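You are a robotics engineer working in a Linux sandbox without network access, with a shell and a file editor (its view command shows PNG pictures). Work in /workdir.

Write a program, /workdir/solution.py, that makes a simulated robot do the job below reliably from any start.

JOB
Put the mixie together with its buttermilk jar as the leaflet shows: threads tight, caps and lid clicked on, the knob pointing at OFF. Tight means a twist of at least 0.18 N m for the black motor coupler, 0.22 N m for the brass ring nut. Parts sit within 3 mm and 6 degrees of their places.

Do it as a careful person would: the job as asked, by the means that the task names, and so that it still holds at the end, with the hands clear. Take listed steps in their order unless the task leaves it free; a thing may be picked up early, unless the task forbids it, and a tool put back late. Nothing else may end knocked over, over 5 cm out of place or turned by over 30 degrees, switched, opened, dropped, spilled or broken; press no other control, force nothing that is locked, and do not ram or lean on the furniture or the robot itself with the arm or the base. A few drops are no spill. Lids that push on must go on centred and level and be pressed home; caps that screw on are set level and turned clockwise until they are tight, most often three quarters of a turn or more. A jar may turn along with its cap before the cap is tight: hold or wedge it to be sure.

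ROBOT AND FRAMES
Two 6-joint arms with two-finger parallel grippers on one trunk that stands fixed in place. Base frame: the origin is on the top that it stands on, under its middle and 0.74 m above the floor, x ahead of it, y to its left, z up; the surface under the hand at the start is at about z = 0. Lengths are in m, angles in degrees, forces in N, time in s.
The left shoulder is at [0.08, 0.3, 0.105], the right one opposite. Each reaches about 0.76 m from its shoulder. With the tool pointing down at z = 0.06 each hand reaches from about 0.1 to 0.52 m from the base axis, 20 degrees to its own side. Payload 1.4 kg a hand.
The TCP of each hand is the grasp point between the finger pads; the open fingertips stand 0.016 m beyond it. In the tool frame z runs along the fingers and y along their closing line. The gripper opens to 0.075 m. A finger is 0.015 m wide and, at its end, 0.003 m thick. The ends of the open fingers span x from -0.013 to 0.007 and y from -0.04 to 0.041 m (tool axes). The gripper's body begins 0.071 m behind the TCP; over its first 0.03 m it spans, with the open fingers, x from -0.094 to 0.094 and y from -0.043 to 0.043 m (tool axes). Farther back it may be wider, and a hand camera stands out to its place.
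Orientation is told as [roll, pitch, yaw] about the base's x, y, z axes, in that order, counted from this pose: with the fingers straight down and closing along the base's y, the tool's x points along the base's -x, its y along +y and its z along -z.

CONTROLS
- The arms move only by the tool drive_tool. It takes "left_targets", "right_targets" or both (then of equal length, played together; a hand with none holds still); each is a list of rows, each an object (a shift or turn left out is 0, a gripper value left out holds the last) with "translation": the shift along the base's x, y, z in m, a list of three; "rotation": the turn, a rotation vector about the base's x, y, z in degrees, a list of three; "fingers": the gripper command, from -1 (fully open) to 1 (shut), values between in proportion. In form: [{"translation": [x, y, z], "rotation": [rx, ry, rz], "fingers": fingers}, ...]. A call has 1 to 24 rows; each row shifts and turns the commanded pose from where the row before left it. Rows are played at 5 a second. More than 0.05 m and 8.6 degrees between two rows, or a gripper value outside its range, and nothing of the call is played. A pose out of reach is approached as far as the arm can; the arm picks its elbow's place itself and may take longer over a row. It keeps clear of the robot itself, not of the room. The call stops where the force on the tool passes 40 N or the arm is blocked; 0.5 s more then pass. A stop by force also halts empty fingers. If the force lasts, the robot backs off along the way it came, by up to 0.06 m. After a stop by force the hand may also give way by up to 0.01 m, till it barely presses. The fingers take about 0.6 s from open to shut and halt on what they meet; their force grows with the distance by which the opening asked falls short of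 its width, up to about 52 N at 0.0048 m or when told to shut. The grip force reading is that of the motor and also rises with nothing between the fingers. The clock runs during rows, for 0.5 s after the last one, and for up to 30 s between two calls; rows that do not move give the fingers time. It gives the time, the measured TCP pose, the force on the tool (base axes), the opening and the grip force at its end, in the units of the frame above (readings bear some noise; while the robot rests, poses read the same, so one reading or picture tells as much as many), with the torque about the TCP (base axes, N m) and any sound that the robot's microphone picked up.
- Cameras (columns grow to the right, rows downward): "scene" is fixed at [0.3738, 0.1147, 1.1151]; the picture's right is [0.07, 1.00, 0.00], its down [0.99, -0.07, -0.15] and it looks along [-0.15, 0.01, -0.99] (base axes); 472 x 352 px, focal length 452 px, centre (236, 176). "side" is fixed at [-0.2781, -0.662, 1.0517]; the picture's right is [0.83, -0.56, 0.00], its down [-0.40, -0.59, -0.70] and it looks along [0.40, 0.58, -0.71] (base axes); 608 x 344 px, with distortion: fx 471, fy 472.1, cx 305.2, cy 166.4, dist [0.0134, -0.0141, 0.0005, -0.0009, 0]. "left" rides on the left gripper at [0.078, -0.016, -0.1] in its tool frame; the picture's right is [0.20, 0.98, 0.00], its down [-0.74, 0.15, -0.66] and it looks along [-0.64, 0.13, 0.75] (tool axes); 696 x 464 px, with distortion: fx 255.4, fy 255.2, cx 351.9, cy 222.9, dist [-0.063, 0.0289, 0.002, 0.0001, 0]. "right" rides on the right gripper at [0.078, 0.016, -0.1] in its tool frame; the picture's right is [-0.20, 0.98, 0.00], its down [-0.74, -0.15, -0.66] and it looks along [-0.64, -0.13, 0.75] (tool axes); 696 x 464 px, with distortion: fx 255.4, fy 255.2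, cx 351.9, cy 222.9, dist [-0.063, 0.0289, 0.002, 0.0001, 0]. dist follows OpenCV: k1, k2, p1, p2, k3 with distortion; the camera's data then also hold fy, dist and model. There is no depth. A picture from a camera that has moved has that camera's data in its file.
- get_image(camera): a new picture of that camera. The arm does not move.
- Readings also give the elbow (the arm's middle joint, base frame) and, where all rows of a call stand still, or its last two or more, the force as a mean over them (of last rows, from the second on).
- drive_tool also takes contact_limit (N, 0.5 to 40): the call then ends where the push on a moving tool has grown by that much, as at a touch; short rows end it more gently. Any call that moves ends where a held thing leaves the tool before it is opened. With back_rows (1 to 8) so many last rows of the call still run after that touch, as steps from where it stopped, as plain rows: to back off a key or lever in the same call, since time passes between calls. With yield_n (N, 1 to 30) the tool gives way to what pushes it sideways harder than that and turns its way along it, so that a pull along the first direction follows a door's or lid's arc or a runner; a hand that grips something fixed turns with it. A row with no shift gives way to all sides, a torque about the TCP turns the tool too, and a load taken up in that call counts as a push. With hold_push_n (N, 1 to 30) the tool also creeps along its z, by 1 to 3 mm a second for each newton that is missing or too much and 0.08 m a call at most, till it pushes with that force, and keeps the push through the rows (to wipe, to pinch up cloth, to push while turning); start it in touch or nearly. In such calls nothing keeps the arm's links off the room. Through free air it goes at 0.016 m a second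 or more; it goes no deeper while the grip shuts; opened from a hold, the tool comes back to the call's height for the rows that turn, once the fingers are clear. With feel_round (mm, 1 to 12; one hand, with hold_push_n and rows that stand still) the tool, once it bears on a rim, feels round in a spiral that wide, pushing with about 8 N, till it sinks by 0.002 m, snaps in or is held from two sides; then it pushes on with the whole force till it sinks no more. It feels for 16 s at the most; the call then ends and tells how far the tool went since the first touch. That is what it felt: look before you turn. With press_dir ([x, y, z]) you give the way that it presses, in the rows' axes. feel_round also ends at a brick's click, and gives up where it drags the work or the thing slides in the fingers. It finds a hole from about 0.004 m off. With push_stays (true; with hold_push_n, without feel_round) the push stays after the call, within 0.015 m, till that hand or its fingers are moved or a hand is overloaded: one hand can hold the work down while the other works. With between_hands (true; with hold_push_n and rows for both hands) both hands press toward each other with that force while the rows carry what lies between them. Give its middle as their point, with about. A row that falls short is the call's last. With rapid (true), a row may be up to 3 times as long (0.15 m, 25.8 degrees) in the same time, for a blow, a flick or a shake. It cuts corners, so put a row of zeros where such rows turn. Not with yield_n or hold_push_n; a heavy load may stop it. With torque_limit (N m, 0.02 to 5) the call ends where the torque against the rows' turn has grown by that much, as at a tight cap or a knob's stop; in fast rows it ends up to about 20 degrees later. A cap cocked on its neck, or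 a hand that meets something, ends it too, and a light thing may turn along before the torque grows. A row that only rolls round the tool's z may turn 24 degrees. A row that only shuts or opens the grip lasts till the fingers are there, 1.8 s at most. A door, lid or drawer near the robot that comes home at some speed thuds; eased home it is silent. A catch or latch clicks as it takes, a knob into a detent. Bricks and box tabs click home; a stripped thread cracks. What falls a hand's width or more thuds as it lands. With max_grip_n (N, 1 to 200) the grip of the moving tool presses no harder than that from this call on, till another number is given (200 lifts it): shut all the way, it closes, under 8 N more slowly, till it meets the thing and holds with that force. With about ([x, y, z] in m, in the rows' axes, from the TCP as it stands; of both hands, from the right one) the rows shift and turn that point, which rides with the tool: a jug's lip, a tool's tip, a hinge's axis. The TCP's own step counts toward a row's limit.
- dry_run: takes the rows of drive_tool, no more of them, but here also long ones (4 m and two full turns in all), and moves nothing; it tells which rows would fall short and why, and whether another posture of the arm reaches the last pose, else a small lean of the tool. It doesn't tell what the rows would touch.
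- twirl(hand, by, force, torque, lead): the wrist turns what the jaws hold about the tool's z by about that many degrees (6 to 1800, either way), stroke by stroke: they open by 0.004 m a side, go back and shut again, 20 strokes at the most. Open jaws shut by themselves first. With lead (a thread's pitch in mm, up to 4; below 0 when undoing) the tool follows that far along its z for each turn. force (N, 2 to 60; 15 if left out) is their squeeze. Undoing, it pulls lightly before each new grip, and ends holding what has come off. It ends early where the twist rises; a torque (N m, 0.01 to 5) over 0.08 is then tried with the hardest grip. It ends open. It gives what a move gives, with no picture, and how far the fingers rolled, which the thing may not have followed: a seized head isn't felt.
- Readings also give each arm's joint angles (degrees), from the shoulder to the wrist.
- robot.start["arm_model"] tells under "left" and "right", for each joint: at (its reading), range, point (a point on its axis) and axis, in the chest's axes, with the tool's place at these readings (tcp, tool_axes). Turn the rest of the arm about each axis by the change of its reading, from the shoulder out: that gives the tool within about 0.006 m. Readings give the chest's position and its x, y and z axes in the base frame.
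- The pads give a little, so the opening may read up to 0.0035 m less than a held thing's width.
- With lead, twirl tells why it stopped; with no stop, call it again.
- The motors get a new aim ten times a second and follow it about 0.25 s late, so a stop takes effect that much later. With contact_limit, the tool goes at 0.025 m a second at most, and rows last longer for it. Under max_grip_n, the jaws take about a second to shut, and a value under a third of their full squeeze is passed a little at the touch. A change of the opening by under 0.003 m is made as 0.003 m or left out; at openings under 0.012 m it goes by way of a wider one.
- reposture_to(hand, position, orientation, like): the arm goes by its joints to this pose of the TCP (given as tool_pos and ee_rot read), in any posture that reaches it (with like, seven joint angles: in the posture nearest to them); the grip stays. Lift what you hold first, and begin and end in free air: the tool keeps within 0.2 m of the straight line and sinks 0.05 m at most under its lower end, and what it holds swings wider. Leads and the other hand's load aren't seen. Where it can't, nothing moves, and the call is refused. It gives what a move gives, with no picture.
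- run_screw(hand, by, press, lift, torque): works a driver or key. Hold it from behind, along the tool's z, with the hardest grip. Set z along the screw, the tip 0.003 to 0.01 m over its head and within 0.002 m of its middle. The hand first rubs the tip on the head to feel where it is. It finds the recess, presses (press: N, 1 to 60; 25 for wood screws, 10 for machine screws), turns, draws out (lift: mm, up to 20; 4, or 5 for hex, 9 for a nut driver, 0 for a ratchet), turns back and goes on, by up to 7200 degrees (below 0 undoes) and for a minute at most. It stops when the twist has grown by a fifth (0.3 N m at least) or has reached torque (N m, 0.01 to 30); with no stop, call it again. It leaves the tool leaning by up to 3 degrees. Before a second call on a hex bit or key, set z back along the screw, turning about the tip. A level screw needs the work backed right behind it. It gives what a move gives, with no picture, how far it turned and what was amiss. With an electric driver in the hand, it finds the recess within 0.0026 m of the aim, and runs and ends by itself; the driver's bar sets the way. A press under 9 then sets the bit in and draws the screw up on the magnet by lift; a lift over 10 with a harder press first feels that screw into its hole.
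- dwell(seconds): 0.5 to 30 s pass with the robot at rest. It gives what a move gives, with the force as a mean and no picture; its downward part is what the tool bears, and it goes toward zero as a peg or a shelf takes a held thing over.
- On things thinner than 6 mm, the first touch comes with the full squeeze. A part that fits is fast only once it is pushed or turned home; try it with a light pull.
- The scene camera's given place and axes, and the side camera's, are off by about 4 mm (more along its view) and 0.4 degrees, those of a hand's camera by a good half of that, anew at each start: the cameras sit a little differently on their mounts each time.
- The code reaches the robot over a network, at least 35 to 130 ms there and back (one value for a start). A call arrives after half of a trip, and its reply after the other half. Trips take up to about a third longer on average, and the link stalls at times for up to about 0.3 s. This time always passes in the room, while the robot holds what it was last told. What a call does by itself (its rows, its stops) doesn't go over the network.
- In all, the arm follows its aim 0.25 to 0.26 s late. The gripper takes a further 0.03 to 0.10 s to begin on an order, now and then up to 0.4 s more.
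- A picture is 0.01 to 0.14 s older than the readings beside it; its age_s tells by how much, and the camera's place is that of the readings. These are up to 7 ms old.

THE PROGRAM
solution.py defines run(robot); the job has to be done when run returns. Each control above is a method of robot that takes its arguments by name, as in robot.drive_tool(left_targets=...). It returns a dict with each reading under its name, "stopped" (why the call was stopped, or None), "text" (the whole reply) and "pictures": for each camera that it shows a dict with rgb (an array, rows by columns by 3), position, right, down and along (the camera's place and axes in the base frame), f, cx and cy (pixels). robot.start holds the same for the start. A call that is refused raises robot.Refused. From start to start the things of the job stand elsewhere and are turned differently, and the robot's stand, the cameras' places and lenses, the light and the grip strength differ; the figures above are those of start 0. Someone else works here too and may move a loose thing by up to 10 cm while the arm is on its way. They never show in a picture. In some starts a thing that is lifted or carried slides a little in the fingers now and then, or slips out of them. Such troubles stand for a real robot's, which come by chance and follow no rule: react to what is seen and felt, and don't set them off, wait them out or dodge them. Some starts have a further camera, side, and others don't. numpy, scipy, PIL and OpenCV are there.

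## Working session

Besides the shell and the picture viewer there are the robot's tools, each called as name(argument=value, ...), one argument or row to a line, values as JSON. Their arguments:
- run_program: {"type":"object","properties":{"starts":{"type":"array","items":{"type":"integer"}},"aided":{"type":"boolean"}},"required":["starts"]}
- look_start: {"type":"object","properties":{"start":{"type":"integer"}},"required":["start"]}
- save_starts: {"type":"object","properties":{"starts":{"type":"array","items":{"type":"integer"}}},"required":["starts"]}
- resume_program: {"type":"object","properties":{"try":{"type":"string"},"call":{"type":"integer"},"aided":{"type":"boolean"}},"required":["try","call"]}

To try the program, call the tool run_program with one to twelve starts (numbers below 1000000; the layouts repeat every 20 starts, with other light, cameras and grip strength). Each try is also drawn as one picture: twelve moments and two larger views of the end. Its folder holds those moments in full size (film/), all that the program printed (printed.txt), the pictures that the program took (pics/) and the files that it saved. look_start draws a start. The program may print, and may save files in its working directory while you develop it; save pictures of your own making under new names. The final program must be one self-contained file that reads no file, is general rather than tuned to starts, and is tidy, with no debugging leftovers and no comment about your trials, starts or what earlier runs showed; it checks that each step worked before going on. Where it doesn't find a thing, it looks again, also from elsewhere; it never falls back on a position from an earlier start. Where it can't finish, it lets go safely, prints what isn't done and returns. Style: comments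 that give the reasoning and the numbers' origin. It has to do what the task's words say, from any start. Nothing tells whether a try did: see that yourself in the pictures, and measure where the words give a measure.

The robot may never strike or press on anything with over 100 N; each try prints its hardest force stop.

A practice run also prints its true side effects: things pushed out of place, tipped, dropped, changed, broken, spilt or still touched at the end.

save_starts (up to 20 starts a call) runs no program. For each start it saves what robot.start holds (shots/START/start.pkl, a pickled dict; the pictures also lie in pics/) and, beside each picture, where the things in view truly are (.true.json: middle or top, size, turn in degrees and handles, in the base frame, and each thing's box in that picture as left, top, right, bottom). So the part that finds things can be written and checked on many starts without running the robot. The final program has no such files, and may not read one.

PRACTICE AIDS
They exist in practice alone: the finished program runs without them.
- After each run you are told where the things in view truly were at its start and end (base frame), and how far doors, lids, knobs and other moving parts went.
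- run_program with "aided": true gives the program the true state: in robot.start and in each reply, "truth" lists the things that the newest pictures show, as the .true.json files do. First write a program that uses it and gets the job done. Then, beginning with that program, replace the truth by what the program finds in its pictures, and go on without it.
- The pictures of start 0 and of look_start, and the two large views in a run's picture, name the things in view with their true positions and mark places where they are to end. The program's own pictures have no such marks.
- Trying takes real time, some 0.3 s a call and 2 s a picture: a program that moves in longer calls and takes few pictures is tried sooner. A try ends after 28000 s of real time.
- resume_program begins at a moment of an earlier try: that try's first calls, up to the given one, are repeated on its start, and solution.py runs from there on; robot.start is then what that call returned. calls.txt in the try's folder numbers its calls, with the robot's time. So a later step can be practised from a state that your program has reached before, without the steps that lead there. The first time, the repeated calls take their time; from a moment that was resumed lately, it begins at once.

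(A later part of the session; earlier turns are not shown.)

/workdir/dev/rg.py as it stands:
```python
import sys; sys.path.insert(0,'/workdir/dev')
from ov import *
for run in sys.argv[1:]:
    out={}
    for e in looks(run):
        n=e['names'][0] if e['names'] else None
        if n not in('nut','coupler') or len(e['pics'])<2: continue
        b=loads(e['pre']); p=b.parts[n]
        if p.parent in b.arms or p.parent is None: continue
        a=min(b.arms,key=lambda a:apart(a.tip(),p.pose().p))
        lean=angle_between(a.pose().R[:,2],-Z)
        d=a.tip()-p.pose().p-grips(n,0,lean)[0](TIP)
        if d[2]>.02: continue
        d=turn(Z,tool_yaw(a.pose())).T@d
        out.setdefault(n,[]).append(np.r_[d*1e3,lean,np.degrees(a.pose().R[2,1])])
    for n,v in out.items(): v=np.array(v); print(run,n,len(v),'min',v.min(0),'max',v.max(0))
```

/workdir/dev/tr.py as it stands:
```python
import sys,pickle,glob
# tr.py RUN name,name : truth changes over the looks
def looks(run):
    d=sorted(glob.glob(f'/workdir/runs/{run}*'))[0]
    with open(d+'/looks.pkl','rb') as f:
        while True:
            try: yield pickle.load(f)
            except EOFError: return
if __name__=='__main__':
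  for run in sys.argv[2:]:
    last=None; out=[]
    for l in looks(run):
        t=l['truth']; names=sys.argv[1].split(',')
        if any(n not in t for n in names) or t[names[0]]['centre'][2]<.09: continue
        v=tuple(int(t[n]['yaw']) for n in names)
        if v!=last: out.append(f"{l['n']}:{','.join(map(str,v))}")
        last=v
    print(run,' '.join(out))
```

run_program(
  starts=[25,6,7,28,10,12,13,14,15,16,17,18],
  aided=true,
)

```text
start 25: the program ran to its end; ended at 1442 s after 819 calls; force stops 0; side effects: none; picture: runs/020_start25/film.png
truly, at the start (base frame, m): mixie motor middle [0.27, 0.007, 0.059], turned -95.0 degrees; grey drip shield middle [0.236, -0.159, 0.008], turned -92.0 degrees; jar spindle middle [0.231, -0.319, 0.042], turned -92.0 degrees; black jar foot middle [0.24, 0.357, 0.037], turned -92.0 degrees; red seal middle [0.217, 0.183, 0.015], turned -92.0 degrees; steel mixie jar middle [0.406, 0.321, 0.038], turned -92.0 degrees; orange spacer middle [0.307, 0.18, 0.016], turned -92.0 degrees; wavy whipper middle [0.323, -0.257, 0.01], turned -92.0 degrees; black motor coupler middle [0.234, -0.239, 0.014], turned -92.0 degrees; brass ring nut middle [0.326, -0.167, 0.01], turned -92.0 degrees; blue spindle cap middle [0.32, -0.347, 0.013], turned -92.0 degrees; white jar lid middle [0.435, -0.21, 0.018], turned -92.0 degrees; red lid stopper middle [0.435, -0.36, 0.015], turned -92.0 degrees; speed knob middle [0.402, 0.178, 0.013], turned -92.0 degrees; dark green tray middle [0.348, -0.268, 0.007], turned -92.0 degrees; teal tray middle [0.33, 0.28, 0.011], turned -92.0 degrees
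truly, at the end (base frame, m): mixie motor middle [0.27, 0.007, 0.059], turned -95.0 degrees; grey drip shield middle [0.299, 0.004, 0.104], turned -75.0 degrees; jar spindle middle [0.3, 0.004, 0.157], turned -4.0 degrees; black jar foot middle [0.298, 0.001, 0.133], turned 145.0 degrees; red seal middle [0.299, 0.004, 0.145], turned -122.0 degrees; steel mixie jar middle [0.298, -0.017, 0.182], turned -94.0 degrees; orange spacer middle [0.3, 0.004, 0.169], turned -117.0 degrees; wavy whipper middle [0.3, 0.004, 0.179], turned -34.0 degrees; black motor coupler middle [0.3, 0.004, 0.117], turned -56.0 degrees; brass ring nut middle [0.299, 0.003, 0.157], turned -74.0 degrees; blue spindle cap middle [0.3, 0.004, 0.194], turned -25.0 degrees; white jar lid middle [0.299, 0.004, 0.224], turned -52.0 degrees; red lid stopper middle [0.299, 0.004, 0.24], turned -28.0 degrees; speed knob middle [0.187, 0.013, 0.051], turned -95.0 degrees; dishcloth middle [0.156, -0.597, 0.019], its own corners [[0.114, -0.574, 0.001], [0.111, -0.653, 0.007], [0.253, -0.644, 0.002], [0.3, -0.522, 0.001]], 27% lying open; teal tray middle [0.33, 0.28, 0.011], turned -92.0 degrees
whipper: the whipper was moved
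DONE
real 2465 cpu 199

start 6: the program ran to its end; ended at 1167 s after 659 calls; force stops 0; side effects: none; picture: runs/020_start6/film.png
truly, at the start (base frame, m): mixie motor middle [0.322, 0.113, 0.059], turned -90.0 degrees; grey drip shield middle [0.236, -0.061, 0.008], turned -90.0 degrees; jar spindle middle [0.237, -0.221, 0.042], turned -90.0 degrees; black jar foot middle [0.23, 0.46, 0.037], turned -91.0 degrees; red seal middle [0.21, 0.285, 0.015], turned -91.0 degrees; steel mixie jar middle [0.397, 0.426, 0.038], turned -91.0 degrees; orange spacer middle [0.3, 0.283, 0.016], turned -91.0 degrees; wavy whipper middle [0.326, -0.156, 0.01], turned -90.0 degrees; black motor coupler middle [0.236, -0.141, 0.014], turned -90.0 degrees; brass ring nut middle [0.326, -0.066, 0.01], turned -90.0 degrees; blue spindle cap middle [0.327, -0.246, 0.013], turned -90.0 degrees; white jar lid middle [0.436, -0.105, 0.018], turned -90.0 degrees; red lid stopper middle [0.442, -0.255, 0.015], turned -90.0 degrees; speed knob middle [0.395, 0.282, 0.013], turned -91.0 degrees; teal tray middle [0.321, 0.383, 0.011], turned -91.0 degrees; dark green tray middle [0.351, -0.166, 0.007], turned -90.0 degrees
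truly, at the end (base frame, m): mixie motor middle [0.322, 0.113, 0.059], turned -90.0 degrees; grey drip shield middle [0.352, 0.112, 0.104], turned -56.0 degrees; black jar foot middle [0.351, 0.11, 0.133], turned 149.0 degrees; red seal middle [0.351, 0.112, 0.145], turned -151.0 degrees; steel mixie jar middle [0.347, 0.092, 0.182], turned -105.0 degrees; orange spacer middle [0.352, 0.112, 0.169], turned -102.0 degrees; wavy whipper middle [0.273, -0.211, 0.01], turned -90.0 degrees; black motor coupler middle [0.352, 0.113, 0.117], turned -49.0 degrees; brass ring nut middle [0.352, 0.112, 0.157], turned -77.0 degrees; blue spindle cap middle [0.327, -0.246, 0.013], turned -90.0 degrees; white jar lid middle [0.436, -0.105, 0.018], turned -90.0 degrees; red lid stopper middle [0.442, -0.255, 0.015], turned -90.0 degrees; speed knob middle [0.395, 0.282, 0.013], turned -91.0 degrees; dishcloth middle [0.156, -0.497, 0.019], its own corners [[0.114, -0.474, 0.001], [0.111, -0.553, 0.007], [0.253, -0.544, 0.002], [0.3, -0.422, 0.001]], 27% lying open; teal tray middle [0.321, 0.383, 0.011], turned -91.0 degrees; dark green tray middle [0.351, -0.166, 0.007], turned -90.0 degrees
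whipper: the fingers do not close on the whipper
whipper: the fingers do not close on the whipper
whipper: the fingers do not close on the whipper
whipper: the fingers do not close on the whipper
whipper: the fingers do not close on the whipper
whipper: the fingers do not close on the whipper
whipper: the fingers do not close on the whipper
whipper: the fingers do not close on the whipper
GAVE UP the fingers do not close on the whipper
real 1806 cpu 129

start 7: the program ran to its end; ended at 1475 s after 814 calls; force stops 0; side effects: none; picture: runs/020_start7/film.png
truly, at the start (base frame, m): mixie motor middle [0.3, 0.111, 0.059], turned -100.0 degrees; grey drip shield middle [0.229, -0.061, 0.008], turned -90.0 degrees; jar spindle middle [0.228, -0.221, 0.042], turned -90.0 degrees; black jar foot middle [0.24, 0.521, 0.037], turned -101.0 degrees; red seal middle [0.19, 0.352, 0.015], turned -101.0 degrees; steel mixie jar middle [0.398, 0.459, 0.038], turned -101.0 degrees; orange spacer middle [0.278, 0.335, 0.016], turned -101.0 degrees; wavy whipper middle [0.319, -0.156, 0.01], turned -90.0 degrees; black motor coupler middle [0.229, -0.141, 0.014], turned -90.0 degrees; brass ring nut middle [0.319, -0.066, 0.01], turned -90.0 degrees; blue spindle cap middle [0.318, -0.246, 0.013], turned -90.0 degrees; white jar lid middle [0.429, -0.107, 0.018], turned -90.0 degrees; red lid stopper middle [0.433, -0.257, 0.015], turned -90.0 degrees; speed knob middle [0.372, 0.317, 0.013], turned -101.0 degrees; dark green tray middle [0.344, -0.167, 0.007], turned -90.0 degrees; teal tray middle [0.317, 0.43, 0.011], turned -101.0 degrees
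truly, at the end (base frame, m): mixie motor middle [0.3, 0.111, 0.059], turned -100.0 degrees; grey drip shield middle [0.329, 0.107, 0.104], turned -60.0 degrees; black jar foot middle [0.327, 0.105, 0.133], turned 140.0 degrees; red seal middle [0.328, 0.107, 0.145], turned 168.0 degrees; steel mixie jar middle [0.325, 0.086, 0.182], turned -102.0 degrees; orange spacer middle [0.329, 0.107, 0.169], turned -147.0 degrees; wavy whipper middle [0.329, 0.107, 0.179], turned -60.0 degrees; black motor coupler middle [0.329, 0.106, 0.117], turned -52.0 degrees; brass ring nut middle [0.329, 0.107, 0.157], turned -80.0 degrees; white jar lid middle [0.33, 0.107, 0.224], turned -79.0 degrees; red lid stopper middle [0.33, 0.107, 0.24], turned -21.0 degrees; speed knob middle [0.218, 0.126, 0.051], turned -99.0 degrees; dishcloth middle [0.156, -0.497, 0.019], its own corners [[0.114, -0.474, 0.001], [0.111, -0.553, 0.007], [0.253, -0.544, 0.002], [0.3, -0.422, 0.001]], 27% lying open; teal tray middle [0.317, 0.43, 0.011], turned -101.0 degrees; dark green tray middle [0.344, -0.167, 0.007], turned -90.0 degrees
DONE
real 2536 cpu 252

start 28: the program ran to its end; ended at 767 s after 451 calls; force stops 0; side effects: none; picture: runs/020_start28/film.png
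truly, at the start (base frame, m): mixie motor middle [0.287, 0.0, 0.059], turned -89.0 degrees; grey drip shield middle [0.226, -0.17, 0.008], turned -87.0 degrees; jar spindle middle [0.235, -0.329, 0.042], turned -87.0 degrees; black jar foot middle [0.212, 0.348, 0.037], turned -81.0 degrees; red seal middle [0.221, 0.172, 0.015], turned -81.0 degrees; steel mixie jar middle [0.383, 0.342, 0.038], turned -81.0 degrees; orange spacer middle [0.31, 0.185, 0.016], turned -81.0 degrees; wavy whipper middle [0.321, -0.26, 0.01], turned -87.0 degrees; black motor coupler middle [0.23, -0.25, 0.014], turned -87.0 degrees; brass ring nut middle [0.316, -0.17, 0.01], turned -87.0 degrees; blue spindle cap middle [0.326, -0.35, 0.013], turned -87.0 degrees; white jar lid middle [0.428, -0.204, 0.018], turned -87.0 degrees; red lid stopper middle [0.441, -0.353, 0.015], turned -87.0 degrees; speed knob middle [0.404, 0.2, 0.013], turned -81.0 degrees; dark green tray middle [0.346, -0.268, 0.007], turned -87.0 degrees; teal tray middle [0.315, 0.287, 0.011], turned -81.0 degrees
truly, at the end (base frame, m): mixie motor middle [0.287, 0.0, 0.059], turned -89.0 degrees; grey drip shield middle [0.317, 0.0, 0.104], turned -74.0 degrees; jar spindle middle [0.317, 0.0, 0.157], turned 2.0 degrees; black jar foot middle [0.319, 0.0, 0.133], turned -89.0 degrees; red seal middle [0.316, 0.001, 0.146], turned -93.0 degrees; steel mixie jar middle [0.383, 0.342, 0.038], turned -81.0 degrees; orange spacer middle [0.31, 0.186, 0.016], turned -81.0 degrees; wavy whipper middle [0.321, -0.26, 0.01], turned -87.0 degrees; black motor coupler middle [0.317, 0.0, 0.117], turned -51.0 degrees; brass ring nut middle [0.316, -0.17, 0.01], turned -87.0 degrees; blue spindle cap middle [0.326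, -0.35, 0.013], turned -87.0 degrees; white jar lid middle [0.428, -0.204, 0.018], turned -87.0 degrees; red lid stopper middle [0.441, -0.353, 0.015], turned -87.0 degrees; speed knob middle [0.404, 0.2, 0.013], turned -81.0 degrees; dishcloth middle [0.156, -0.597, 0.019], its own corners [[0.114, -0.574, 0.001], [0.111, -0.653, 0.007], [0.253, -0.644, 0.002], [0.3, -0.522, 0.001]], 27% lying open; teal tray middle [0.315, 0.287, 0.011], turned -81.0 degrees
seal: the seal is not home
seal: something is in the right hand's way
seal: something is in the right hand's way
seal: something is in the right hand's way
seal: something is in the right hand's way
seal: something is in the right hand's way
seal: something is in the right hand's way
seal: something is in the right hand's way
GAVE UP something is in the right hand's way
real 1236 cpu 87

start 10: the program ran to its end; ended at 1437 s after 818 calls; force stops 1, the hardest at 40 N; side effects: none; picture: runs/020_start10/film.png
truly, at the start (base frame, m): mixie motor middle [0.292, 0.101, 0.059], turned -84.0 degrees; grey drip shield middle [0.242, -0.065, 0.008], turned -90.0 degrees; jar spindle middle [0.242, -0.225, 0.042], turned -90.0 degrees; black jar foot middle [0.243, 0.489, 0.037], turned -89.0 degrees; red seal middle [0.23, 0.314, 0.015], turned -89.0 degrees; steel mixie jar middle [0.411, 0.462, 0.038], turned -89.0 degrees; orange spacer middle [0.32, 0.316, 0.016], turned -89.0 degrees; wavy whipper middle [0.332, -0.16, 0.01], turned -90.0 degrees; black motor coupler middle [0.242, -0.145, 0.014], turned -90.0 degrees; brass ring nut middle [0.332, -0.07, 0.01], turned -90.0 degrees; blue spindle cap middle [0.332, -0.25, 0.013], turned -90.0 degrees; white jar lid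 middle [0.442, -0.11, 0.018], turned -90.0 degrees; red lid stopper middle [0.447, -0.26, 0.015], turned -90.0 degrees; speed knob middle [0.415, 0.319, 0.013], turned -89.0 degrees; teal tray middle [0.337, 0.417, 0.011], turned -89.0 degrees; dark green tray middle [0.357, -0.17, 0.007], turned -90.0 degrees
truly, at the end (base frame, m): mixie motor middle [0.292, 0.101, 0.059], turned -84.0 degrees; grey drip shield middle [0.322, 0.105, 0.104], turned -60.0 degrees; jar spindle middle [0.322, 0.103, 0.157], turned -54.0 degrees; black jar foot middle [0.321, 0.101, 0.133], turned 156.0 degrees; red seal middle [0.322, 0.104, 0.145], turned -163.0 degrees; steel mixie jar middle [0.325, 0.083, 0.182], turned -83.0 degrees; wavy whipper middle [0.322, 0.103, 0.179], turned -62.0 degrees; brass ring nut middle [0.322, 0.103, 0.157], turned -96.0 degrees; blue spindle cap middle [0.322, 0.103, 0.194], turned -62.0 degrees; white jar lid middle [0.322, 0.104, 0.224], turned -94.0 degrees; red lid stopper middle [0.322, 0.104, 0.241], turned -39.0 degrees; speed knob middle [0.21, 0.092, 0.051], turned -83.0 degrees; dishcloth middle [0.156, -0.497, 0.019], its own corners [[0.114, -0.474, 0.001], [0.111, -0.553, 0.007], [0.253, -0.544, 0.002], [0.3, -0.422, 0.001]], 27% lying open; teal tray middle [0.337, 0.417, 0.011], turned -89.0 degrees; dark green tray middle [0.357, -0.17, 0.007], turned -90.0 degrees; cream tray middle [0.33, -0.5, -0.217], turned -90.0 degrees
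stopper: the right arm was stopped: stopped in row 6 (right hand): the arm was blocked (hand on something outside); the commanded pose is now the measured one
stopper: the right hand is caught
stopper: the right hand is caught
stopper: the right hand is caught
stopper: the right hand is caught
stopper: the right arm was stopped: stopped in row 3 (right hand): the force on the tool passed its limit at 40 N (the readings are from after the stop); the commanded pose is now the measured one
DONE
real 2752 cpu 167

start 12: the program ran to its end; ended at 1114 s after 625 calls; force stops 1, the hardest at 40 N; side effects: none; picture: runs/020_start12/film.png
truly, at the start (base frame, m): mixie motor middle [0.313, 0.104, 0.059], turned -85.0 degrees; grey drip shield middle [0.234, -0.061, 0.008], turned -91.0 degrees; jar spindle middle [0.23, -0.221, 0.042], turned -91.0 degrees; black jar foot middle [0.23, 0.463, 0.037], turned -86.0 degrees; red seal middle [0.224, 0.288, 0.015], turned -86.0 degrees; steel mixie jar middle [0.399, 0.443, 0.038], turned -86.0 degrees; orange spacer middle [0.314, 0.294, 0.016], turned -86.0 degrees; wavy whipper middle [0.322, -0.158, 0.01], turned -91.0 degrees; black motor coupler middle [0.232, -0.141, 0.014], turned -91.0 degrees; brass ring nut middle [0.324, -0.068, 0.01], turned -91.0 degrees; blue spindle cap middle [0.32, -0.248, 0.013], turned -91.0 degrees; white jar lid middle [0.433, -0.111, 0.018], turned -91.0 degrees; red lid stopper middle [0.435, -0.261, 0.015], turned -91.0 degrees; speed knob middle [0.408, 0.3, 0.013], turned -86.0 degrees; teal tray middle [0.327, 0.395, 0.011], turned -86.0 degrees; dark green tray middle [0.347, -0.169, 0.007], turned -91.0 degrees
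truly, at the end (base frame, m): mixie motor middle [0.313, 0.104, 0.059], turned -85.0 degrees; grey drip shield middle [0.343, 0.107, 0.104], turned -59.0 degrees; jar spindle middle [0.343, 0.107, 0.157], turned -56.0 degrees; black jar foot middle [0.341, 0.105, 0.133], turned 155.0 degrees; red seal middle [0.342, 0.107, 0.146], turned -148.0 degrees; steel mixie jar middle [0.344, 0.086, 0.182], turned -85.0 degrees; orange spacer middle [0.314, 0.294, 0.016], turned -86.0 degrees; wavy whipper middle [0.322, -0.158, 0.01], turned -91.0 degrees; black motor coupler middle [0.343, 0.107, 0.117], turned -55.0 degrees; brass ring nut middle [0.342, 0.107, 0.157], turned -71.0 degrees; blue spindle cap middle [0.32, -0.248, 0.013], turned -91.0 degrees; white jar lid middle [0.433, -0.111, 0.018], turned -91.0 degrees; red lid stopper middle [0.435, -0.261, 0.015], turned -91.0 degrees; speed knob middle [0.408, 0.3, 0.013], turned -86.0 degrees; dishcloth middle [0.156, -0.497, 0.019], its own corners [[0.114, -0.474, 0.001], [0.111, -0.553, 0.007], [0.253, -0.544, 0.002], [0.3, -0.422, 0.001]], 27% lying open; teal tray middle [0.327, 0.395, 0.011], turned -86.0 degrees
nut: the fingers do not close on the nut
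nut: the fingers do not close on the nut
nut: the fingers do not close on the nut
nut: the left arm was stopped: stopped in row 1 (left hand): the force on the tool passed its limit at 40 N (the readings are from after the stop); the commanded pose is now the measured one
nut: the fingers do not close on the nut
nut: the fingers do not close on the nut
nut: the fingers do not close on the nut
nut: the fingers do not close on the nut
GAVE UP the fingers do not close on the nut
real 1787 cpu 123

start 13: the program ran to its end; ended at 1549 s after 747 calls; force stops 0; side effects: none; picture: runs/020_start13/film.png
truly, at the start (base frame, m): mixie motor middle [0.327, 0.094, 0.059], turned -87.0 degrees; grey drip shield middle [0.236, -0.07, 0.008], turned -97.0 degrees; jar spindle middle [0.215, -0.229, 0.042], turned -97.0 degrees; black jar foot middle [0.237, 0.482, 0.037], turned -86.0 degrees; red seal middle [0.233, 0.307, 0.015], turned -86.0 degrees; steel mixie jar middle [0.406, 0.464, 0.038], turned -86.0 degrees; orange spacer middle [0.323, 0.314, 0.016], turned -86.0 degrees; wavy whipper middle [0.313, -0.176, 0.01], turned -97.0 degrees; black motor coupler middle [0.226, -0.149, 0.014], turned -97.0 degrees; brass ring nut middle [0.325, -0.087, 0.01], turned -97.0 degrees; blue spindle cap middle [0.301, -0.265, 0.013], turned -97.0 degrees; white jar lid middle [0.428, -0.141, 0.018], turned -97.0 degrees; red lid stopper middle [0.414, -0.29, 0.015], turned -97.0 degrees; speed knob middle [0.417, 0.321, 0.013], turned -86.0 degrees; dark green tray middle [0.336, -0.189, 0.007], turned -97.0 degrees; teal tray middle [0.335, 0.415, 0.011], turned -86.0 degrees
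truly, at the end (base frame, m): mixie motor middle [0.327, 0.094, 0.059], turned -87.0 degrees; grey drip shield middle [0.357, 0.096, 0.104], turned -67.0 degrees; black jar foot middle [0.356, 0.092, 0.133], turned 152.0 degrees; red seal middle [0.358, 0.094, 0.145], turned -151.0 degrees; steel mixie jar middle [0.355, 0.074, 0.182], turned -93.0 degrees; orange spacer middle [0.357, 0.095, 0.169], turned -98.0 degrees; wavy whipper middle [0.357, 0.095, 0.179], turned -69.0 degrees; black motor coupler middle [0.357, 0.096, 0.117], turned -74.0 degrees; brass ring nut middle [0.357, 0.095, 0.157], turned -125.0 degrees; blue spindle cap middle [0.357, 0.095, 0.194], turned -65.0 degrees; white jar lid middle [0.356, 0.095, 0.224], turned -97.0 degrees; red lid stopper middle [0.414, -0.29, 0.015], turned -97.0 degrees; speed knob middle [0.417, 0.321, 0.013], turned -86.0 degrees; dishcloth middle [0.156, -0.497, 0.019], its own corners [[0.114, -0.474, 0.001], [0.111, -0.553, 0.007], [0.253, -0.544, 0.002], [0.3, -0.422, 0.001]], 27% lying open; teal tray middle [0.335, 0.415, 0.011], turned -86.0 degrees; dark green tray middle [0.336, -0.189, 0.007], turned -97.0 degrees
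stopper: no hand can bring the stopper to its place
stopper: no hand can bring the stopper to its place
stopper: no hand can bring the stopper to its place
stopper: no hand can bring the stopper to its place
stopper: no hand can bring the stopper to its place
stopper: no hand can bring the stopper to its place
stopper: no hand can bring the stopper to its place
stopper: no hand can bring the stopper to its place
GAVE UP no hand can bring the stopper to its place
real 2902 cpu 691

start 14: the program ran to its end; ended at 1536 s after 855 calls; force stops 0; side effects: none; picture: runs/020_start14/film.png
truly, at the start (base frame, m): mixie motor middle [0.316, 0.101, 0.059], turned -89.0 degrees; grey drip shield middle [0.233, -0.058, 0.008], turned -95.0 degrees; jar spindle middle [0.218, -0.217, 0.042], turned -95.0 degrees; black jar foot middle [0.226, 0.466, 0.037], turned -83.0 degrees; red seal middle [0.231, 0.291, 0.015], turned -83.0 degrees; steel mixie jar middle [0.396, 0.457, 0.038], turned -83.0 degrees; orange spacer middle [0.32, 0.302, 0.016], turned -83.0 degrees; wavy whipper middle [0.314, -0.161, 0.01], turned -95.0 degrees; black motor coupler middle [0.226, -0.138, 0.014], turned -95.0 degrees; brass ring nut middle [0.322, -0.071, 0.01], turned -95.0 degrees; blue spindle cap middle [0.306, -0.25, 0.013], turned -95.0 degrees; white jar lid middle [0.428, -0.12, 0.018], turned -95.0 degrees; red lid stopper middle [0.42, -0.27, 0.015], turned -95.0 degrees; speed knob middle [0.415, 0.314, 0.013], turned -83.0 degrees; teal tray middle [0.327, 0.404, 0.011], turned -83.0 degrees; dark green tray middle [0.338, -0.173, 0.007], turned -95.0 degrees
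truly, at the end (base frame, m): mixie motor middle [0.316, 0.101, 0.059], turned -89.0 degrees; grey drip shield middle [0.346, 0.102, 0.104], turned -63.0 degrees; jar spindle middle [0.346, 0.102, 0.157], turned -60.0 degrees; black jar foot middle [0.345, 0.099, 0.133], turned 150.0 degrees; red seal middle [0.345, 0.101, 0.145], turned -145.0 degrees; steel mixie jar middle [0.345, 0.079, 0.182], turned -95.0 degrees; orange spacer middle [0.346, 0.101, 0.169], turned -113.0 degrees; wavy whipper middle [0.346, 0.101, 0.179], turned -61.0 degrees; black motor coupler middle [0.346, 0.102, 0.117], turned -57.0 degrees; brass ring nut middle [0.346, 0.101, 0.157], turned -83.0 degrees; blue spindle cap middle [0.346, 0.102, 0.194], turned -63.0 degrees; white jar lid middle [0.347, 0.1, 0.224], turned -97.0 degrees; red lid stopper middle [0.418, -0.271, 0.015], turned -96.0 degrees; speed knob middle [0.414, 0.314, 0.013], turned -83.0 degrees; dishcloth middle [0.156, -0.497, 0.019], its own corners [[0.114, -0.474, 0.001], [0.111, -0.553, 0.007], [0.253, -0.544, 0.002], [0.3, -0.422, 0.001]], 27% lying open; teal tray middle [0.327, 0.404, 0.011], turned -83.0 degrees
stopper: a pose is out of the right arm's reach
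stopper: a pose is out of the right arm's reach
stopper: a pose is out of the right arm's reach
stopper: a pose is out of the right arm's reach
stopper: a pose is out of the right arm's reach
stopper: a pose is out of the right arm's reach
stopper: a pose is out of the right arm's reach
stopper: a pose is out of the right arm's reach
GAVE UP a pose is out of the right arm's reach
real 2430 cpu 205

start 15: the program ran to its end; ended at 1466 s after 830 calls; force stops 0; side effects: none; picture: runs/020_start15/film.png
truly, at the start (base frame, m): mixie motor middle [0.296, 0.122, 0.059], turned -86.0 degrees; grey drip shield middle [0.235, -0.058, 0.008], turned -89.0 degrees; jar spindle middle [0.239, -0.218, 0.042], turned -89.0 degrees; black jar foot middle [0.253, 0.478, 0.037], turned -89.0 degrees; red seal middle [0.238, 0.302, 0.015], turned -89.0 degrees; steel mixie jar middle [0.421, 0.449, 0.038], turned -89.0 degrees; orange spacer middle [0.328, 0.304, 0.016], turned -89.0 degrees; wavy whipper middle [0.327, -0.151, 0.01], turned -89.0 degrees; black motor coupler middle [0.237, -0.138, 0.014], turned -89.0 degrees; brass ring nut middle [0.325, -0.061, 0.01], turned -89.0 degrees; blue spindle cap middle [0.329, -0.241, 0.013], turned -89.0 degrees; white jar lid middle [0.436, -0.098, 0.018], turned -89.0 degrees; red lid stopper middle [0.444, -0.248, 0.015], turned -89.0 degrees; speed knob middle [0.423, 0.305, 0.013], turned -89.0 degrees; teal tray middle [0.347, 0.404, 0.011], turned -89.0 degrees; dark green tray middle [0.352, -0.16, 0.007], turned -89.0 degrees
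truly, at the end (base frame, m): mixie motor middle [0.296, 0.122, 0.059], turned -86.0 degrees; grey drip shield middle [0.326, 0.124, 0.104], turned -56.0 degrees; black jar foot middle [0.325, 0.121, 0.133], turned 154.0 degrees; red seal middle [0.327, 0.123, 0.145], turned -139.0 degrees; steel mixie jar middle [0.327, 0.103, 0.182], turned -88.0 degrees; orange spacer middle [0.327, 0.123, 0.169], turned -126.0 degrees; wavy whipper middle [0.326, 0.123, 0.179], turned -55.0 degrees; black motor coupler middle [0.326, 0.124, 0.117], turned -51.0 degrees; brass ring nut middle [0.327, 0.123, 0.157], turned -82.0 degrees; white jar lid middle [0.326, 0.124, 0.224], turned -76.0 degrees; red lid stopper middle [0.326, 0.124, 0.24], turned -33.0 degrees; speed knob middle [0.213, 0.115, 0.051], turned -86.0 degrees; dishcloth middle [0.156, -0.497, 0.019], its own corners [[0.114, -0.474, 0.001], [0.111, -0.553, 0.007], [0.253, -0.544, 0.002], [0.3, -0.422, 0.001]], 27% lying open; teal tray middle [0.347, 0.404, 0.011], turned -89.0 degrees; dark green tray middle [0.352, -0.16, 0.007], turned -89.0 degrees
nut: the fingers do not close on the nut
DONE
real 2571 cpu 255

start 16: the program ran to its end; ended at 1405 s after 798 calls; force stops 0; side effects: none; picture: runs/020_start16/film.png
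truly, at the start (base frame, m): mixie motor middle [0.313, 0.103, 0.059], turned -83.0 degrees; grey drip shield middle [0.227, -0.067, 0.008], turned -91.0 degrees; jar spindle middle [0.223, -0.227, 0.042], turned -91.0 degrees; black jar foot middle [0.217, 0.48, 0.037], turned -82.0 degrees; red seal middle [0.224, 0.304, 0.015], turned -82.0 degrees; steel mixie jar middle [0.387, 0.473, 0.038], turned -82.0 degrees; orange spacer middle [0.313, 0.317, 0.016], turned -82.0 degrees; wavy whipper middle [0.315, -0.164, 0.01], turned -91.0 degrees; black motor coupler middle [0.225, -0.147, 0.014], turned -91.0 degrees; brass ring nut middle [0.317, -0.074, 0.01], turned -91.0 degrees; blue spindle cap middle [0.313, -0.254, 0.013], turned -91.0 degrees; white jar lid middle [0.426, -0.117, 0.018], turned -91.0 degrees; red lid stopper middle [0.427, -0.267, 0.015], turned -91.0 degrees; speed knob middle [0.407, 0.33, 0.013], turned -82.0 degrees; dark green tray middle [0.34, -0.174, 0.007], turned -91.0 degrees; teal tray middle [0.319, 0.419, 0.011], turned -82.0 degrees
truly, at the end (base frame, m): mixie motor middle [0.313, 0.103, 0.059], turned -83.0 degrees; grey drip shield middle [0.342, 0.107, 0.104], turned -59.0 degrees; black jar foot middle [0.342, 0.104, 0.133], turned 157.0 degrees; red seal middle [0.342, 0.106, 0.145], turned -149.0 degrees; steel mixie jar middle [0.345, 0.086, 0.182], turned -83.0 degrees; orange spacer middle [0.343, 0.106, 0.169], turned -119.0 degrees; wavy whipper middle [0.343, 0.107, 0.179], turned -59.0 degrees; black motor coupler middle [0.343, 0.107, 0.117], turned -69.0 degrees; brass ring nut middle [0.343, 0.106, 0.157], turned -78.0 degrees; blue spindle cap middle [0.343, 0.106, 0.194], turned -58.0 degrees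; white jar lid middle [0.342, 0.107, 0.224], turned -78.0 degrees; red lid stopper middle [0.342, 0.107, 0.24], turned -42.0 degrees; speed knob middle [0.23, 0.093, 0.051], turned -82.0 degrees; dishcloth middle [0.156, -0.497, 0.019], its own corners [[0.114, -0.474, 0.001], [0.111, -0.553, 0.007], [0.253, -0.544, 0.002], [0.3, -0.422, 0.001]], 27% lying open; teal tray middle [0.319, 0.419, 0.011], turned -82.0 degrees; dark green tray middle [0.34, -0.174, 0.007], turned -91.0 degrees
coupler: the coupler was moved
DONE
real 2476 cpu 259

start 17: the program ran to its end; ended at 797 s after 482 calls; force stops 0; side effects: none; picture: runs/020_start17/film.png
truly, at the start (base frame, m): mixie motor middle [0.305, 0.104, 0.059], turned -92.0 degrees; grey drip shield middle [0.229, -0.068, 0.008], turned -91.0 degrees; jar spindle middle [0.228, -0.228, 0.042], turned -91.0 degrees; black jar foot middle [0.242, 0.468, 0.037], turned -93.0 degrees; red seal middle [0.216, 0.294, 0.015], turned -93.0 degrees; steel mixie jar middle [0.408, 0.429, 0.038], turned -93.0 degrees; orange spacer middle [0.306, 0.29, 0.016], turned -93.0 degrees; wavy whipper middle [0.318, -0.164, 0.01], turned -91.0 degrees; black motor coupler middle [0.228, -0.148, 0.014], turned -91.0 degrees; brass ring nut middle [0.319, -0.074, 0.01], turned -91.0 degrees; blue spindle cap middle [0.317, -0.254, 0.013], turned -91.0 degrees; white jar lid middle [0.429, -0.115, 0.018], turned -91.0 degrees; red lid stopper middle [0.432, -0.265, 0.015], turned -91.0 degrees; speed knob middle [0.401, 0.285, 0.013], turned -93.0 degrees; teal tray middle [0.331, 0.389, 0.011], turned -93.0 degrees; dark green tray middle [0.343, -0.174, 0.007], turned -91.0 degrees
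truly, at the end (base frame, m): mixie motor middle [0.305, 0.104, 0.059], turned -92.0 degrees; grey drip shield middle [0.335, 0.103, 0.104], turned -57.0 degrees; jar spindle middle [0.228, -0.228, 0.042], turned -91.0 degrees; black jar foot middle [0.242, 0.468, 0.037], turned -93.0 degrees; red seal middle [0.216, 0.294, 0.015], turned -93.0 degrees; steel mixie jar middle [0.408, 0.429, 0.038], turned -93.0 degrees; orange spacer middle [0.306, 0.29, 0.016], turned -93.0 degrees; wavy whipper middle [0.318, -0.164, 0.01], turned -91.0 degrees; black motor coupler middle [0.335, 0.104, 0.117], turned -59.0 degrees; brass ring nut middle [0.319, -0.074, 0.01], turned -91.0 degrees; blue spindle cap middle [0.317, -0.254, 0.013], turned -91.0 degrees; white jar lid middle [0.429, -0.115, 0.018], turned -91.0 degrees; red lid stopper middle [0.432, -0.265, 0.015], turned -91.0 degrees; speed knob middle [0.401, 0.285, 0.013], turned -93.0 degrees; dishcloth middle [0.156, -0.497, 0.019], its own corners [[0.114, -0.474, 0.001], [0.111, -0.553, 0.007], [0.253, -0.544, 0.002], [0.3, -0.422, 0.001]], 27% lying open; teal tray middle [0.331, 0.389, 0.011], turned -93.0 degrees
coupler: the coupler is not home
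coupler: the coupler is not home
coupler: the coupler is not home
coupler: the coupler is not home
coupler: the coupler is not home
coupler: the coupler is not home
coupler: the coupler is not home
coupler: the coupler is not home
GAVE UP the coupler is not home
real 1157 cpu 78

start 18: the program ran to its end; ended at 1385 s after 764 calls; force stops 0; side effects: none; picture: runs/020_start18/film.png
truly, at the start (base frame, m): mixie motor middle [0.291, 0.092, 0.059], turned -88.0 degrees; grey drip shield middle [0.242, -0.065, 0.008], turned -90.0 degrees; jar spindle middle [0.242, -0.225, 0.042], turned -90.0 degrees; black jar foot middle [0.254, 0.496, 0.037], turned -95.0 degrees; red seal middle [0.22, 0.323, 0.015], turned -95.0 degrees; steel mixie jar middle [0.418, 0.449, 0.038], turned -95.0 degrees; orange spacer middle [0.309, 0.314, 0.016], turned -95.0 degrees; wavy whipper middle [0.332, -0.16, 0.01], turned -90.0 degrees; black motor coupler middle [0.242, -0.145, 0.014], turned -90.0 degrees; brass ring nut middle [0.332, -0.07, 0.01], turned -90.0 degrees; blue spindle cap middle [0.332, -0.25, 0.013], turned -90.0 degrees; white jar lid middle [0.442, -0.11, 0.018], turned -90.0 degrees; red lid stopper middle [0.447, -0.26, 0.015], turned -90.0 degrees; speed knob middle [0.404, 0.305, 0.013], turned -95.0 degrees; teal tray middle [0.339, 0.412, 0.011], turned -95.0 degrees; dark green tray middle [0.357, -0.17, 0.007], turned -90.0 degrees
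truly, at the end (base frame, m): mixie motor middle [0.292, 0.092, 0.059], turned -88.0 degrees; grey drip shield middle [0.321, 0.093, 0.104], turned -63.0 degrees; jar spindle middle [0.322, 0.093, 0.157], turned -58.0 degrees; black jar foot middle [0.32, 0.09, 0.133], turned 152.0 degrees; red seal middle [0.321, 0.093, 0.145], turned -175.0 degrees; steel mixie jar middle [0.323, 0.072, 0.182], turned -87.0 degrees; orange spacer middle [0.322, 0.092, 0.169], turned -136.0 degrees; wavy whipper middle [0.322, 0.092, 0.179], turned -63.0 degrees; black motor coupler middle [0.322, 0.093, 0.117], turned -27.0 degrees; brass ring nut middle [0.322, 0.093, 0.157], turned -97.0 degrees; blue spindle cap middle [0.322, 0.093, 0.194], turned -63.0 degrees; white jar lid middle [0.322, 0.093, 0.224], turned -95.0 degrees; red lid stopper middle [0.322, 0.093, 0.24], turned -40.0 degrees; speed knob middle [0.209, 0.089, 0.051], turned -86.0 degrees; dishcloth middle [0.156, -0.497, 0.019], its own corners [[0.114, -0.474, 0.001], [0.111, -0.553, 0.007], [0.253, -0.544, 0.002], [0.3, -0.422, 0.001]], 27% lying open; teal tray middle [0.339, 0.412, 0.011], turned -95.0 degrees
DONE
real 2402 cpu 193
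```

```bash
cd /workdir; cat > dev/at <<'E'
#!/bin/bash
# at RUN PATTERN before after [width] [occurrence]
f=$(ls -d /workdir/runs/$1* | head -1)/calls.log
n=$(grep -n "$2" $f | sed -n "${6:-1}p" | cut -d: -f1)
sed -n "$((n-$3)),$((n+$4))p" $f | grep -v '^#  relook\|^[0-9]* image' | sed -E 's/^#  //; s/ +/ /g; s/\[ /[/g; s/\. / /g; s/\.\]/]/g; s/ \]/]/g; s/ drive / /; s/ t[0-9.]+ / /; s/ [0-9.]+s / /; s/ (left|right)_mean force: \[[^]]*\]( \|)?//g' | cut -c1-${5:-200}
E
chmod +x dev/at; dev/at 020_start12 '^## nut' 24 0 230; python3 dev/tr.py jar,foot 020_start{6,13,14,12}; python3 dev/rg.py 020_start{6,12,13,14,15,16} | grep nut
```

```text
look 459 | nut [340.1 106.4 157.6] tilt[-0.1 0.2] yaw 20.5 rel [1 0.1 157.7] TRUE [344 108 155] top 166 tilt 0 yaw 135.0
HOME? jar [-0.9 -0.1 0] 0.4 -0.2
460 l n4 [0 0 0] [0 0 0] {'max_grip_n': 25} [1.0] -> [337.4 105.5 181.4] [0.1 -16.8 17.7] F[-2.3 1.3 0.4] T[-0.03 -0.08 -0.02] g42.0/20.7
461 l n14 [5.5 4.3 -7.2] [0.7 2.7 -111.8] {'torque_limit': 0.25} -> [345.9 109.1 180] [2.4 -15.6 -94.2] F[4.1 -1.9 7.6] T[-0.12 0.06 -0.03] g42.0/20.8
stroke 1 [-1.2 0.6 -0.3] False
462 l n3 [1.4 -0.8 5.9] [-0.7 -1.5 0.5] [-0.3] -> [346 110.1 179.9] [2.3 -15.5 -93.9] F[0.2 -0.3 0.3] T[0.01 0.01 -0.01] g49.0/0.0
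463 l n16 [-6.7 -3.5 0.9] [-2.7 0.7 111.2] -> [338.4 105.2 181.3] [0.0 -16.8 17.7] F[-0.7 1.5 -2.1] T[-0.05 0.01 -0.01] g49.0/0.1
settle [0.9 0.4 -0] [0.2 0 0]
look 465 | nut [340.1 106.4 157.6] tilt[-0.1 0.2] yaw 20.5 rel [1 0.1 157.7] TRUE [343 108 154] top 165 tilt 0 yaw 17.0
HOME? jar [-0.9 -0.1 0] 0.4 -0.2
466 l n4 [0 0 0] [0 0 0] {'max_grip_n': 25} [1.0] -> [338.7 105.1 181.6] [0.1 -16.7 17.8] F[-0.6 2.0 -0.1] T[-0.09 -0.07 -0.03] g41.8/21.5
467 l n15 [5.7 4.5 -6.7] [0.6 2.7 -111.8] {'torque_limit': 0.25} -> [346.5 108.8 179.9] [2.5 -15.9 -93.9] F[-1.9 -0.4 1.5] T[0.02 0.1 0.13] g41.8/21.6
stroke 1 [0.2 1 1.3] False
468 l n3 [2.2 -1.3 5.6] [-1 -1.6 0.8] [-0.3] -> [347.8 108.5 179.4] [2.2 -15.8 -93.6] F[0.6 -0.3 1.0] T[0.07 0.0 -0.04] g48.7/0.0
469 l n16 [-7.5 -3.1 1.2] [-2.4 0.6 110.9] -> [339.7 105.8 181.1] [0.3 -16.9 17.7] F[-1.5 1.0 -1.9] T[-0.04 -0.01 -0.03] g48.7/0.0
settle [-0.5 -0.2 0.3] [-0.1 -0 -0]
look 471 | nut [340.1 106.4 157.6] tilt[-0.1 0.2] yaw 20.5 rel [1 0.1 157.7] TRUE [343 107 153] top 164 tilt 0 yaw -103.0
HOME? jar [-0.9 -0.1 0] 0.4 -0.2
472 l n4 [0 0 0] [0 0 0] {'max_grip_n': 25} [1.0] -> [339.6 106 183.9] [0.2 -17.3 17.6] F[0.6 -1.3 2.8] T[0.04 0.06 0.01] g7.0/22.6
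473 l n4 [0 0 0] [0 0 0] [-0.3] -> [340.6 104.9 183.3] [0.2 -17.1 17.7] F[-1.1 0.5 0.5] T[-0.01 -0.03 -0.02] g48.5/0.0
## nut: the fingers do not close on the nut
020_start6 344:-84,150 351:-86,150 412:-87,149 418:-87,148 430:-87,149 448:-87,148 454:-87,149 466:-105,149 475:-106,148 526:-105,149
020_start13 377:-95,152 384:-91,152 445:-92,151 507:-93,151 525:-94,151 534:-95,151 664:-94,152 720:-93,152
020_start14 406:-90,150 413:-88,150 420:-87,150 426:-87,151 465:-87,150 470:-88,150 495:-89,150 533:-96,149 676:-95,150
020_start12 366:-83,155 428:-84,154 459:-83,154 465:-84,154 480:-83,155 500:-84,154 525:-85,154 535:-84,154 548:-86,154 559:-85,155 570:-86,154 575:-87,153 582:-86,154 597:-85,155
020_start6 nut 11 min [-0.9 -0.7 -0.9 15.2 -0.4] max [ 0.7  0.8  1.7 15.7  0.2]
020_start12 nut 12 min [-1.7 -0.1 -1.6 15.5 -0.7] max [ 1.   1.7  1.7 16.8  0.5]
020_start13 nut 15 min [-0.9 -1.3 -1.5 16.  -0.4] max [ 1.6  1.1  1.7 16.6  0.4]
020_start14 nut 11 min [-0.3 -0.8 -1.9 15.8 -0.9] max [ 1.2  1.5  1.7 16.4  0.4]
020_start15 nut 11 min [-1.5 -0.5 -0.5 15.7 -0.9] max [ 0.1  1.5  1.5 16.8  0.6]
020_start16 nut 11 min [-1.  -0.8 -1.5 15.2 -0.3] max [ 0.7  0.4  2.1 15.9  0.2]
```

```bash
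cd /workdir && dev/lg 020_start12 405 455 230 | grep 'look' | grep -v relook | sed -E 's/^#  //; s/ +/ /g' | cut -c1-210; echo; A=1 dev/lg 020_start6 454 475 190 | grep -v 'relook\|tighten\|stroke\|settle' | sed -E 's/^#  //; s/ +/ /g; s/ t[0-9.]+ drive//' | cut -c1-190
```

```text
look 405 0.0s | nut [338.7 107.8 239. ] tilt[-6.4 4. ] yaw 20.5 rel [ -0.6 1.7 239.1] TRUE [340. 109. 236.] top 254 tilt 7 yaw 19.0
look 409 0.2s | nut [338.6 107.9 239.2] tilt[-6.4 4. ] yaw 20.5 rel [ -0.7 1.9 239.3] TRUE [340. 109. 236.] top 254 tilt 7 yaw 19.0
look 412 0.2s | nut [337.9 107.9 168. ] tilt[ 1.2 -0.7] yaw 20.5 rel [ -1.1 1.9 168.1] TRUE [341. 109. 167.] top 180 tilt 2 yaw 19.0
look 417 0.2s | nut [339.1 107.5 169.8] tilt[ 0.3 -0.1] yaw 20.5 rel [ 0. 1.3 169.9] TRUE [342. 109. 170.] top 182 tilt 0 yaw 19.0
look 422 0.2s | nut [340.1 106.4 157.6] tilt[-0.1 0.2] yaw 20.5 rel [ 1. 0.1 157.7] TRUE [343. 108. 158.] top 169 tilt 0 yaw 19.0
look 428 0.2s | nut [340.1 106.4 157.6] tilt[-0.1 0.2] yaw 20.5 rel [ 1. 0.1 157.7] TRUE [343. 108. 158.] top 169 tilt 0 yaw -37.0
look 434 0.2s | nut [340.1 106.4 157.6] tilt[-0.1 0.2] yaw 20.5 rel [ 1. 0.1 157.7] TRUE [343. 108. 157.] top 168 tilt 0 yaw -148.0
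look 440 0.3s | nut [340.1 106.4 157.6] tilt[-0.1 0.2] yaw 20.5 rel [ 1. 0.1 157.7] TRUE [343. 108. 156.] top 167 tilt 0 yaw 104.0
look 447 0.2s | nut [340.1 106.4 157.6] tilt[-0.1 0.2] yaw 20.5 rel [ 1. 0.1 157.7] TRUE [343. 107. 156.] top 167 tilt 0 yaw -8.0
look 453 0.3s | nut [340.1 106.4 157.6] tilt[-0.1 0.2] yaw 20.5 rel [ 1. 0.1 157.7] TRUE [343. 108. 155.] top 166 tilt 0 yaw -118.0

look 454 0.2s nut:0.88 jar:0.68 foot:0.72 spin:0.60 spac:0.03 lid:0.94 moto:0.78 | nut [348.7 116.3 153.9] tilt[0.6 0.1] yaw 23.4 rel [ -0. -0.6 154. ] TRUE [352. 112. 153.] top 164 tilt 
HOME? jar [-0.9 0.4 0.9] 0.9 -0.9
455 l n4 [0. 0. 0.] [0. 0. 0.] {'max_grip_n': 25} [1.0] -> [346.9 106.5 176.9] [-3.7 -13.2 26.0] F[-0.2 1.6 0.1] T[-0.09 -0.07 0.03] g42.4/22.3
456 l n15 [-0.9 8.7 -6.3] [-2.2 -4.6 -111.5] {'torque_limit': 0.25} -> [347.5 113. 175.7] [-0.7 -19.1 -85.8] F[-5.0 2.7 0.8] T[-0.12 0.07 0.1] g42.0/23.7
457 l n3 [1.1 -2.2 5.] [-0.7 -1.7 0.5] [-0.3] -> [347.2 112.6 174.6] [-0.6 -18.9 -85.6] F[1.8 -0.6 2.3] T[-0.01 0.04 -0.03] g49.0/0.1
458 l n16 [-0.6 -6.8 1.3] [0.1 8.2 110.9] -> [346.5 105. 176.6] [-4.2 -13.3 25.8] F[1.3 -1.3 0.6] T[-0.02 -0.05 -0.08] g49.0/0.1
look 460 0.3s nut:0.87 jar:0.53 foot:0.69 spin:0.68 spac:0.07 lid:0.94 moto:0.75 | nut [348.7 116.3 153.5] tilt[0.6 0. ] yaw 24.8 rel [ -0.1 -0.6 153.6] TRUE [352. 112. 153.] top 164 tilt
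HOME? jar [-1. 0.3 0.9] 0.8 1.7
461 l n4 [0. 0. 0.] [0. 0. 0.] {'max_grip_n': 25} [1.0] -> [345.5 106. 176.5] [-3.8 -13.2 26.1] F[-0.8 1.0 0.6] T[-0.11 -0.02 -0.05] g43.0/21.9
462 l n15 [-0.4 9. -6.6] [-2.1 -4.5 -111.3] {'torque_limit': 0.25} -> [347.7 115.2 174.7] [-0.6 -18.5 -85.8] F[-2.0 0.9 -0.2] T[-0.04 0.05 0.17] g43.3/20.9
463 l n3 [1.3 0.4 4.8] [-0.1 -1.8 0.5] [-0.3] -> [347.6 115.3 174.] [-0.5 -18.3 -85.8] F[0.9 -1.0 1.2] T[-0.05 0.06 0.0] g49.0/0.0
464 l n16 [-0.9 -9.3 1.9] [-0.6 8.2 110.8] -> [345.7 105.7 177.1] [-4.2 -13.4 26.4] F[-1.3 0.8 -1.6] T[-0.03 -0.05 -0.02] g49.0/0.1
look 466 0.2s nut:0.85 jar:0.55 foot:0.55 spin:0.76 spac:0.18 lid:0.93 moto:0.66 | nut [348.6 116.4 153.2] tilt[0.5 0.1] yaw 25.0 rel [ -0.2 -0.5 153.3] TRUE [352. 112. 152.] top 163 tilt
HOME? jar [-0.9 0.3 0.9] 0.7 2.2
467 l n4 [0. 0. 0.] [0. 0. 0.] {'max_grip_n': 25} [1.0] -> [345.6 106.2 177.1] [-4.1 -13.4 26.4] F[0.4 0.9 -0.3] T[-0.02 -0.01 -0.02] g42.0/22.1
468 l n15 [-0. 8.7 -6.9] [-2.2 -4.5 -111.6] {'torque_limit': 0.25} -> [345.5 111.5 177.1] [-4.1 -16.9 -29.5] F[0.7 -0.5 0.7] T[-0.04 0.06 -0.03] g42.1/22.5 stopped in row 9 (lef
469 l n1 [-1.5 -1.2 -3.7] [0.4 0.8 -2.1] {'max_grip_n': 48} -> [345.5 110.6 176.7] [-4.0 -16.9 -31.4] F[0.0 0.3 0.9] T[-0.14 0.06 0.09] g41.8/45.9
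470 l n1 [0.1 0.3 0.] [-0. -0.1 -1.9] {'max_grip_n': 48} -> [345.5 111.1 176.9] [-4.2 -16.9 -31.7] F[2.3 -1.9 3.1] T[0.04 -0.11 0.38] g41.8/45.3
471 l n1 [0. 0.1 -0.] [-0. -0.1 -1.9] {'max_grip_n': 48} -> [345.3 111.3 176.5] [-4.2 -16.8 -32.6] F[-2.0 -0.5 -1.7] T[0.06 -0.14 0.6] g41.8/45.7
472 l n3 [0.9 0. 4.3] [-0.3 -0.4 2.7] [-0.3] -> [345.4 112. 177.] [-4.0 -16.6 -33.1] F[-0.7 0.9 -1.7] T[0.01 -0.01 0.03] g48.8/0.0
473 l n10 [1.6 -5.6 0.1] [-0.1 3.7 58.7] -> [346.8 105.7 178.] [-4.6 -13.3 25.3] F[-1.4 1.0 -0.8] T[-0.04 -0.05 0.0] g48.8/0.1
look 475 0.2s nut:0.89 jar:0.59 foot:0.58 spin:0.72 spac:0.58 lid:0.93 moto:0.69 | nut [348.7 116.5 152.8] tilt[0.4 0. ] yaw 26.9 rel [ -0.1 -0.5 152.9] TRUE [352. 113. 152.] top 163 tilt
```

```bash
cd /workdir && n=$(grep -n '^#  look [0-9]* [0-9.]*s |' runs/020_start12/calls.log | head -3 | cut -c1-30); echo $n; dev/at 020_start12 '^#  look [0-9]* [0-9.]*s | nut' 16 3 250
```

```text
9:# look 4 0.1s | jar [396.7 21:# look 6 0.2s | jar [397.5 28:# look 8 0.1s | jar [392.
look 386 | jar [338.1 107 149.7] tilt[-0.1 0.2] yaw 4.8 rel [-0.9 0.9 149.8] TRUE [343.4 109.1 149] top 222 tilt 2 yaw 7.0
CHECKPOINT jar down 386 t 679.9 real 1051
387 l n5 [-0.2 -1.6 3.3] [-1 -1 -0.2] [0.65] -> [340.9 164.2 221.3] [-10.3 -17.4 -1.9] F[1.4 0.2 0.1] T[0.04 0.04 -0.01] g13.2/0.1
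388 l n7 [-0 -2 45] [-2.3 -3.3 -0] -> [342.3 161.1 264.9] [-12.7 -20.5 -1.5] F[-0.3 0.7 -0.9] T[0.03 -0.05 0.02] g13.2/0.1
look 390 | jar [338.1 107 148.9] tilt[-0.1 0.2] yaw 4.8 rel [-0.9 0.9 149] TRUE [342.4 108.1 148] top 219 tilt 1 yaw 7.0
HOME? jar [-0.9 -0.2 -0] 0.4 -0.2
CHECKPOINT nut 390 t 684.2 real 1059
grip nut left -55 16
391 r n24 [-70 -506.1 -48.1] [-46.3 19.6 -57.5] -> [249.3 -520.6 214.4] [-1.8 -21.7 -49.1] F[0.7 -0.4 1.5] T[0.04 -0.03 -0.03] g74.9/0.0
392 r n2 [0 0 0] [0 0 0] -> [249.5 -520.4 214.4] [-1.7 -21.6 -49.1] F[1.2 0.5 -0.6] T[0.03 -0.06 -0.02] g74.9/0.0
393 l n23 [-20.2 -231.7 -201.9] [21.3 -13.4 -48.9] [-0.59] -> [320.4 -70.3 66.3] [1.0 -18.3 -58.5] F[-0.3 0.6 0.3] T[0.0 0.03 0.02] g60.0/0.0
look 394 | nut [319.3 -69.9 3.6] tilt[0.1 0.2] yaw -0.2 TRUE [324 -68 4] top 15 tilt 0 yaw -1.0
395 l n4 [0.8 -0.4 -22.9] [0.1 0 -0] -> [321.5 -71.8 44.3] [1.0 -18.2 -58.5] F[-1.4 1.6 -0.3] T[-0.03 0.06 0.05] g60.0/0.1
```

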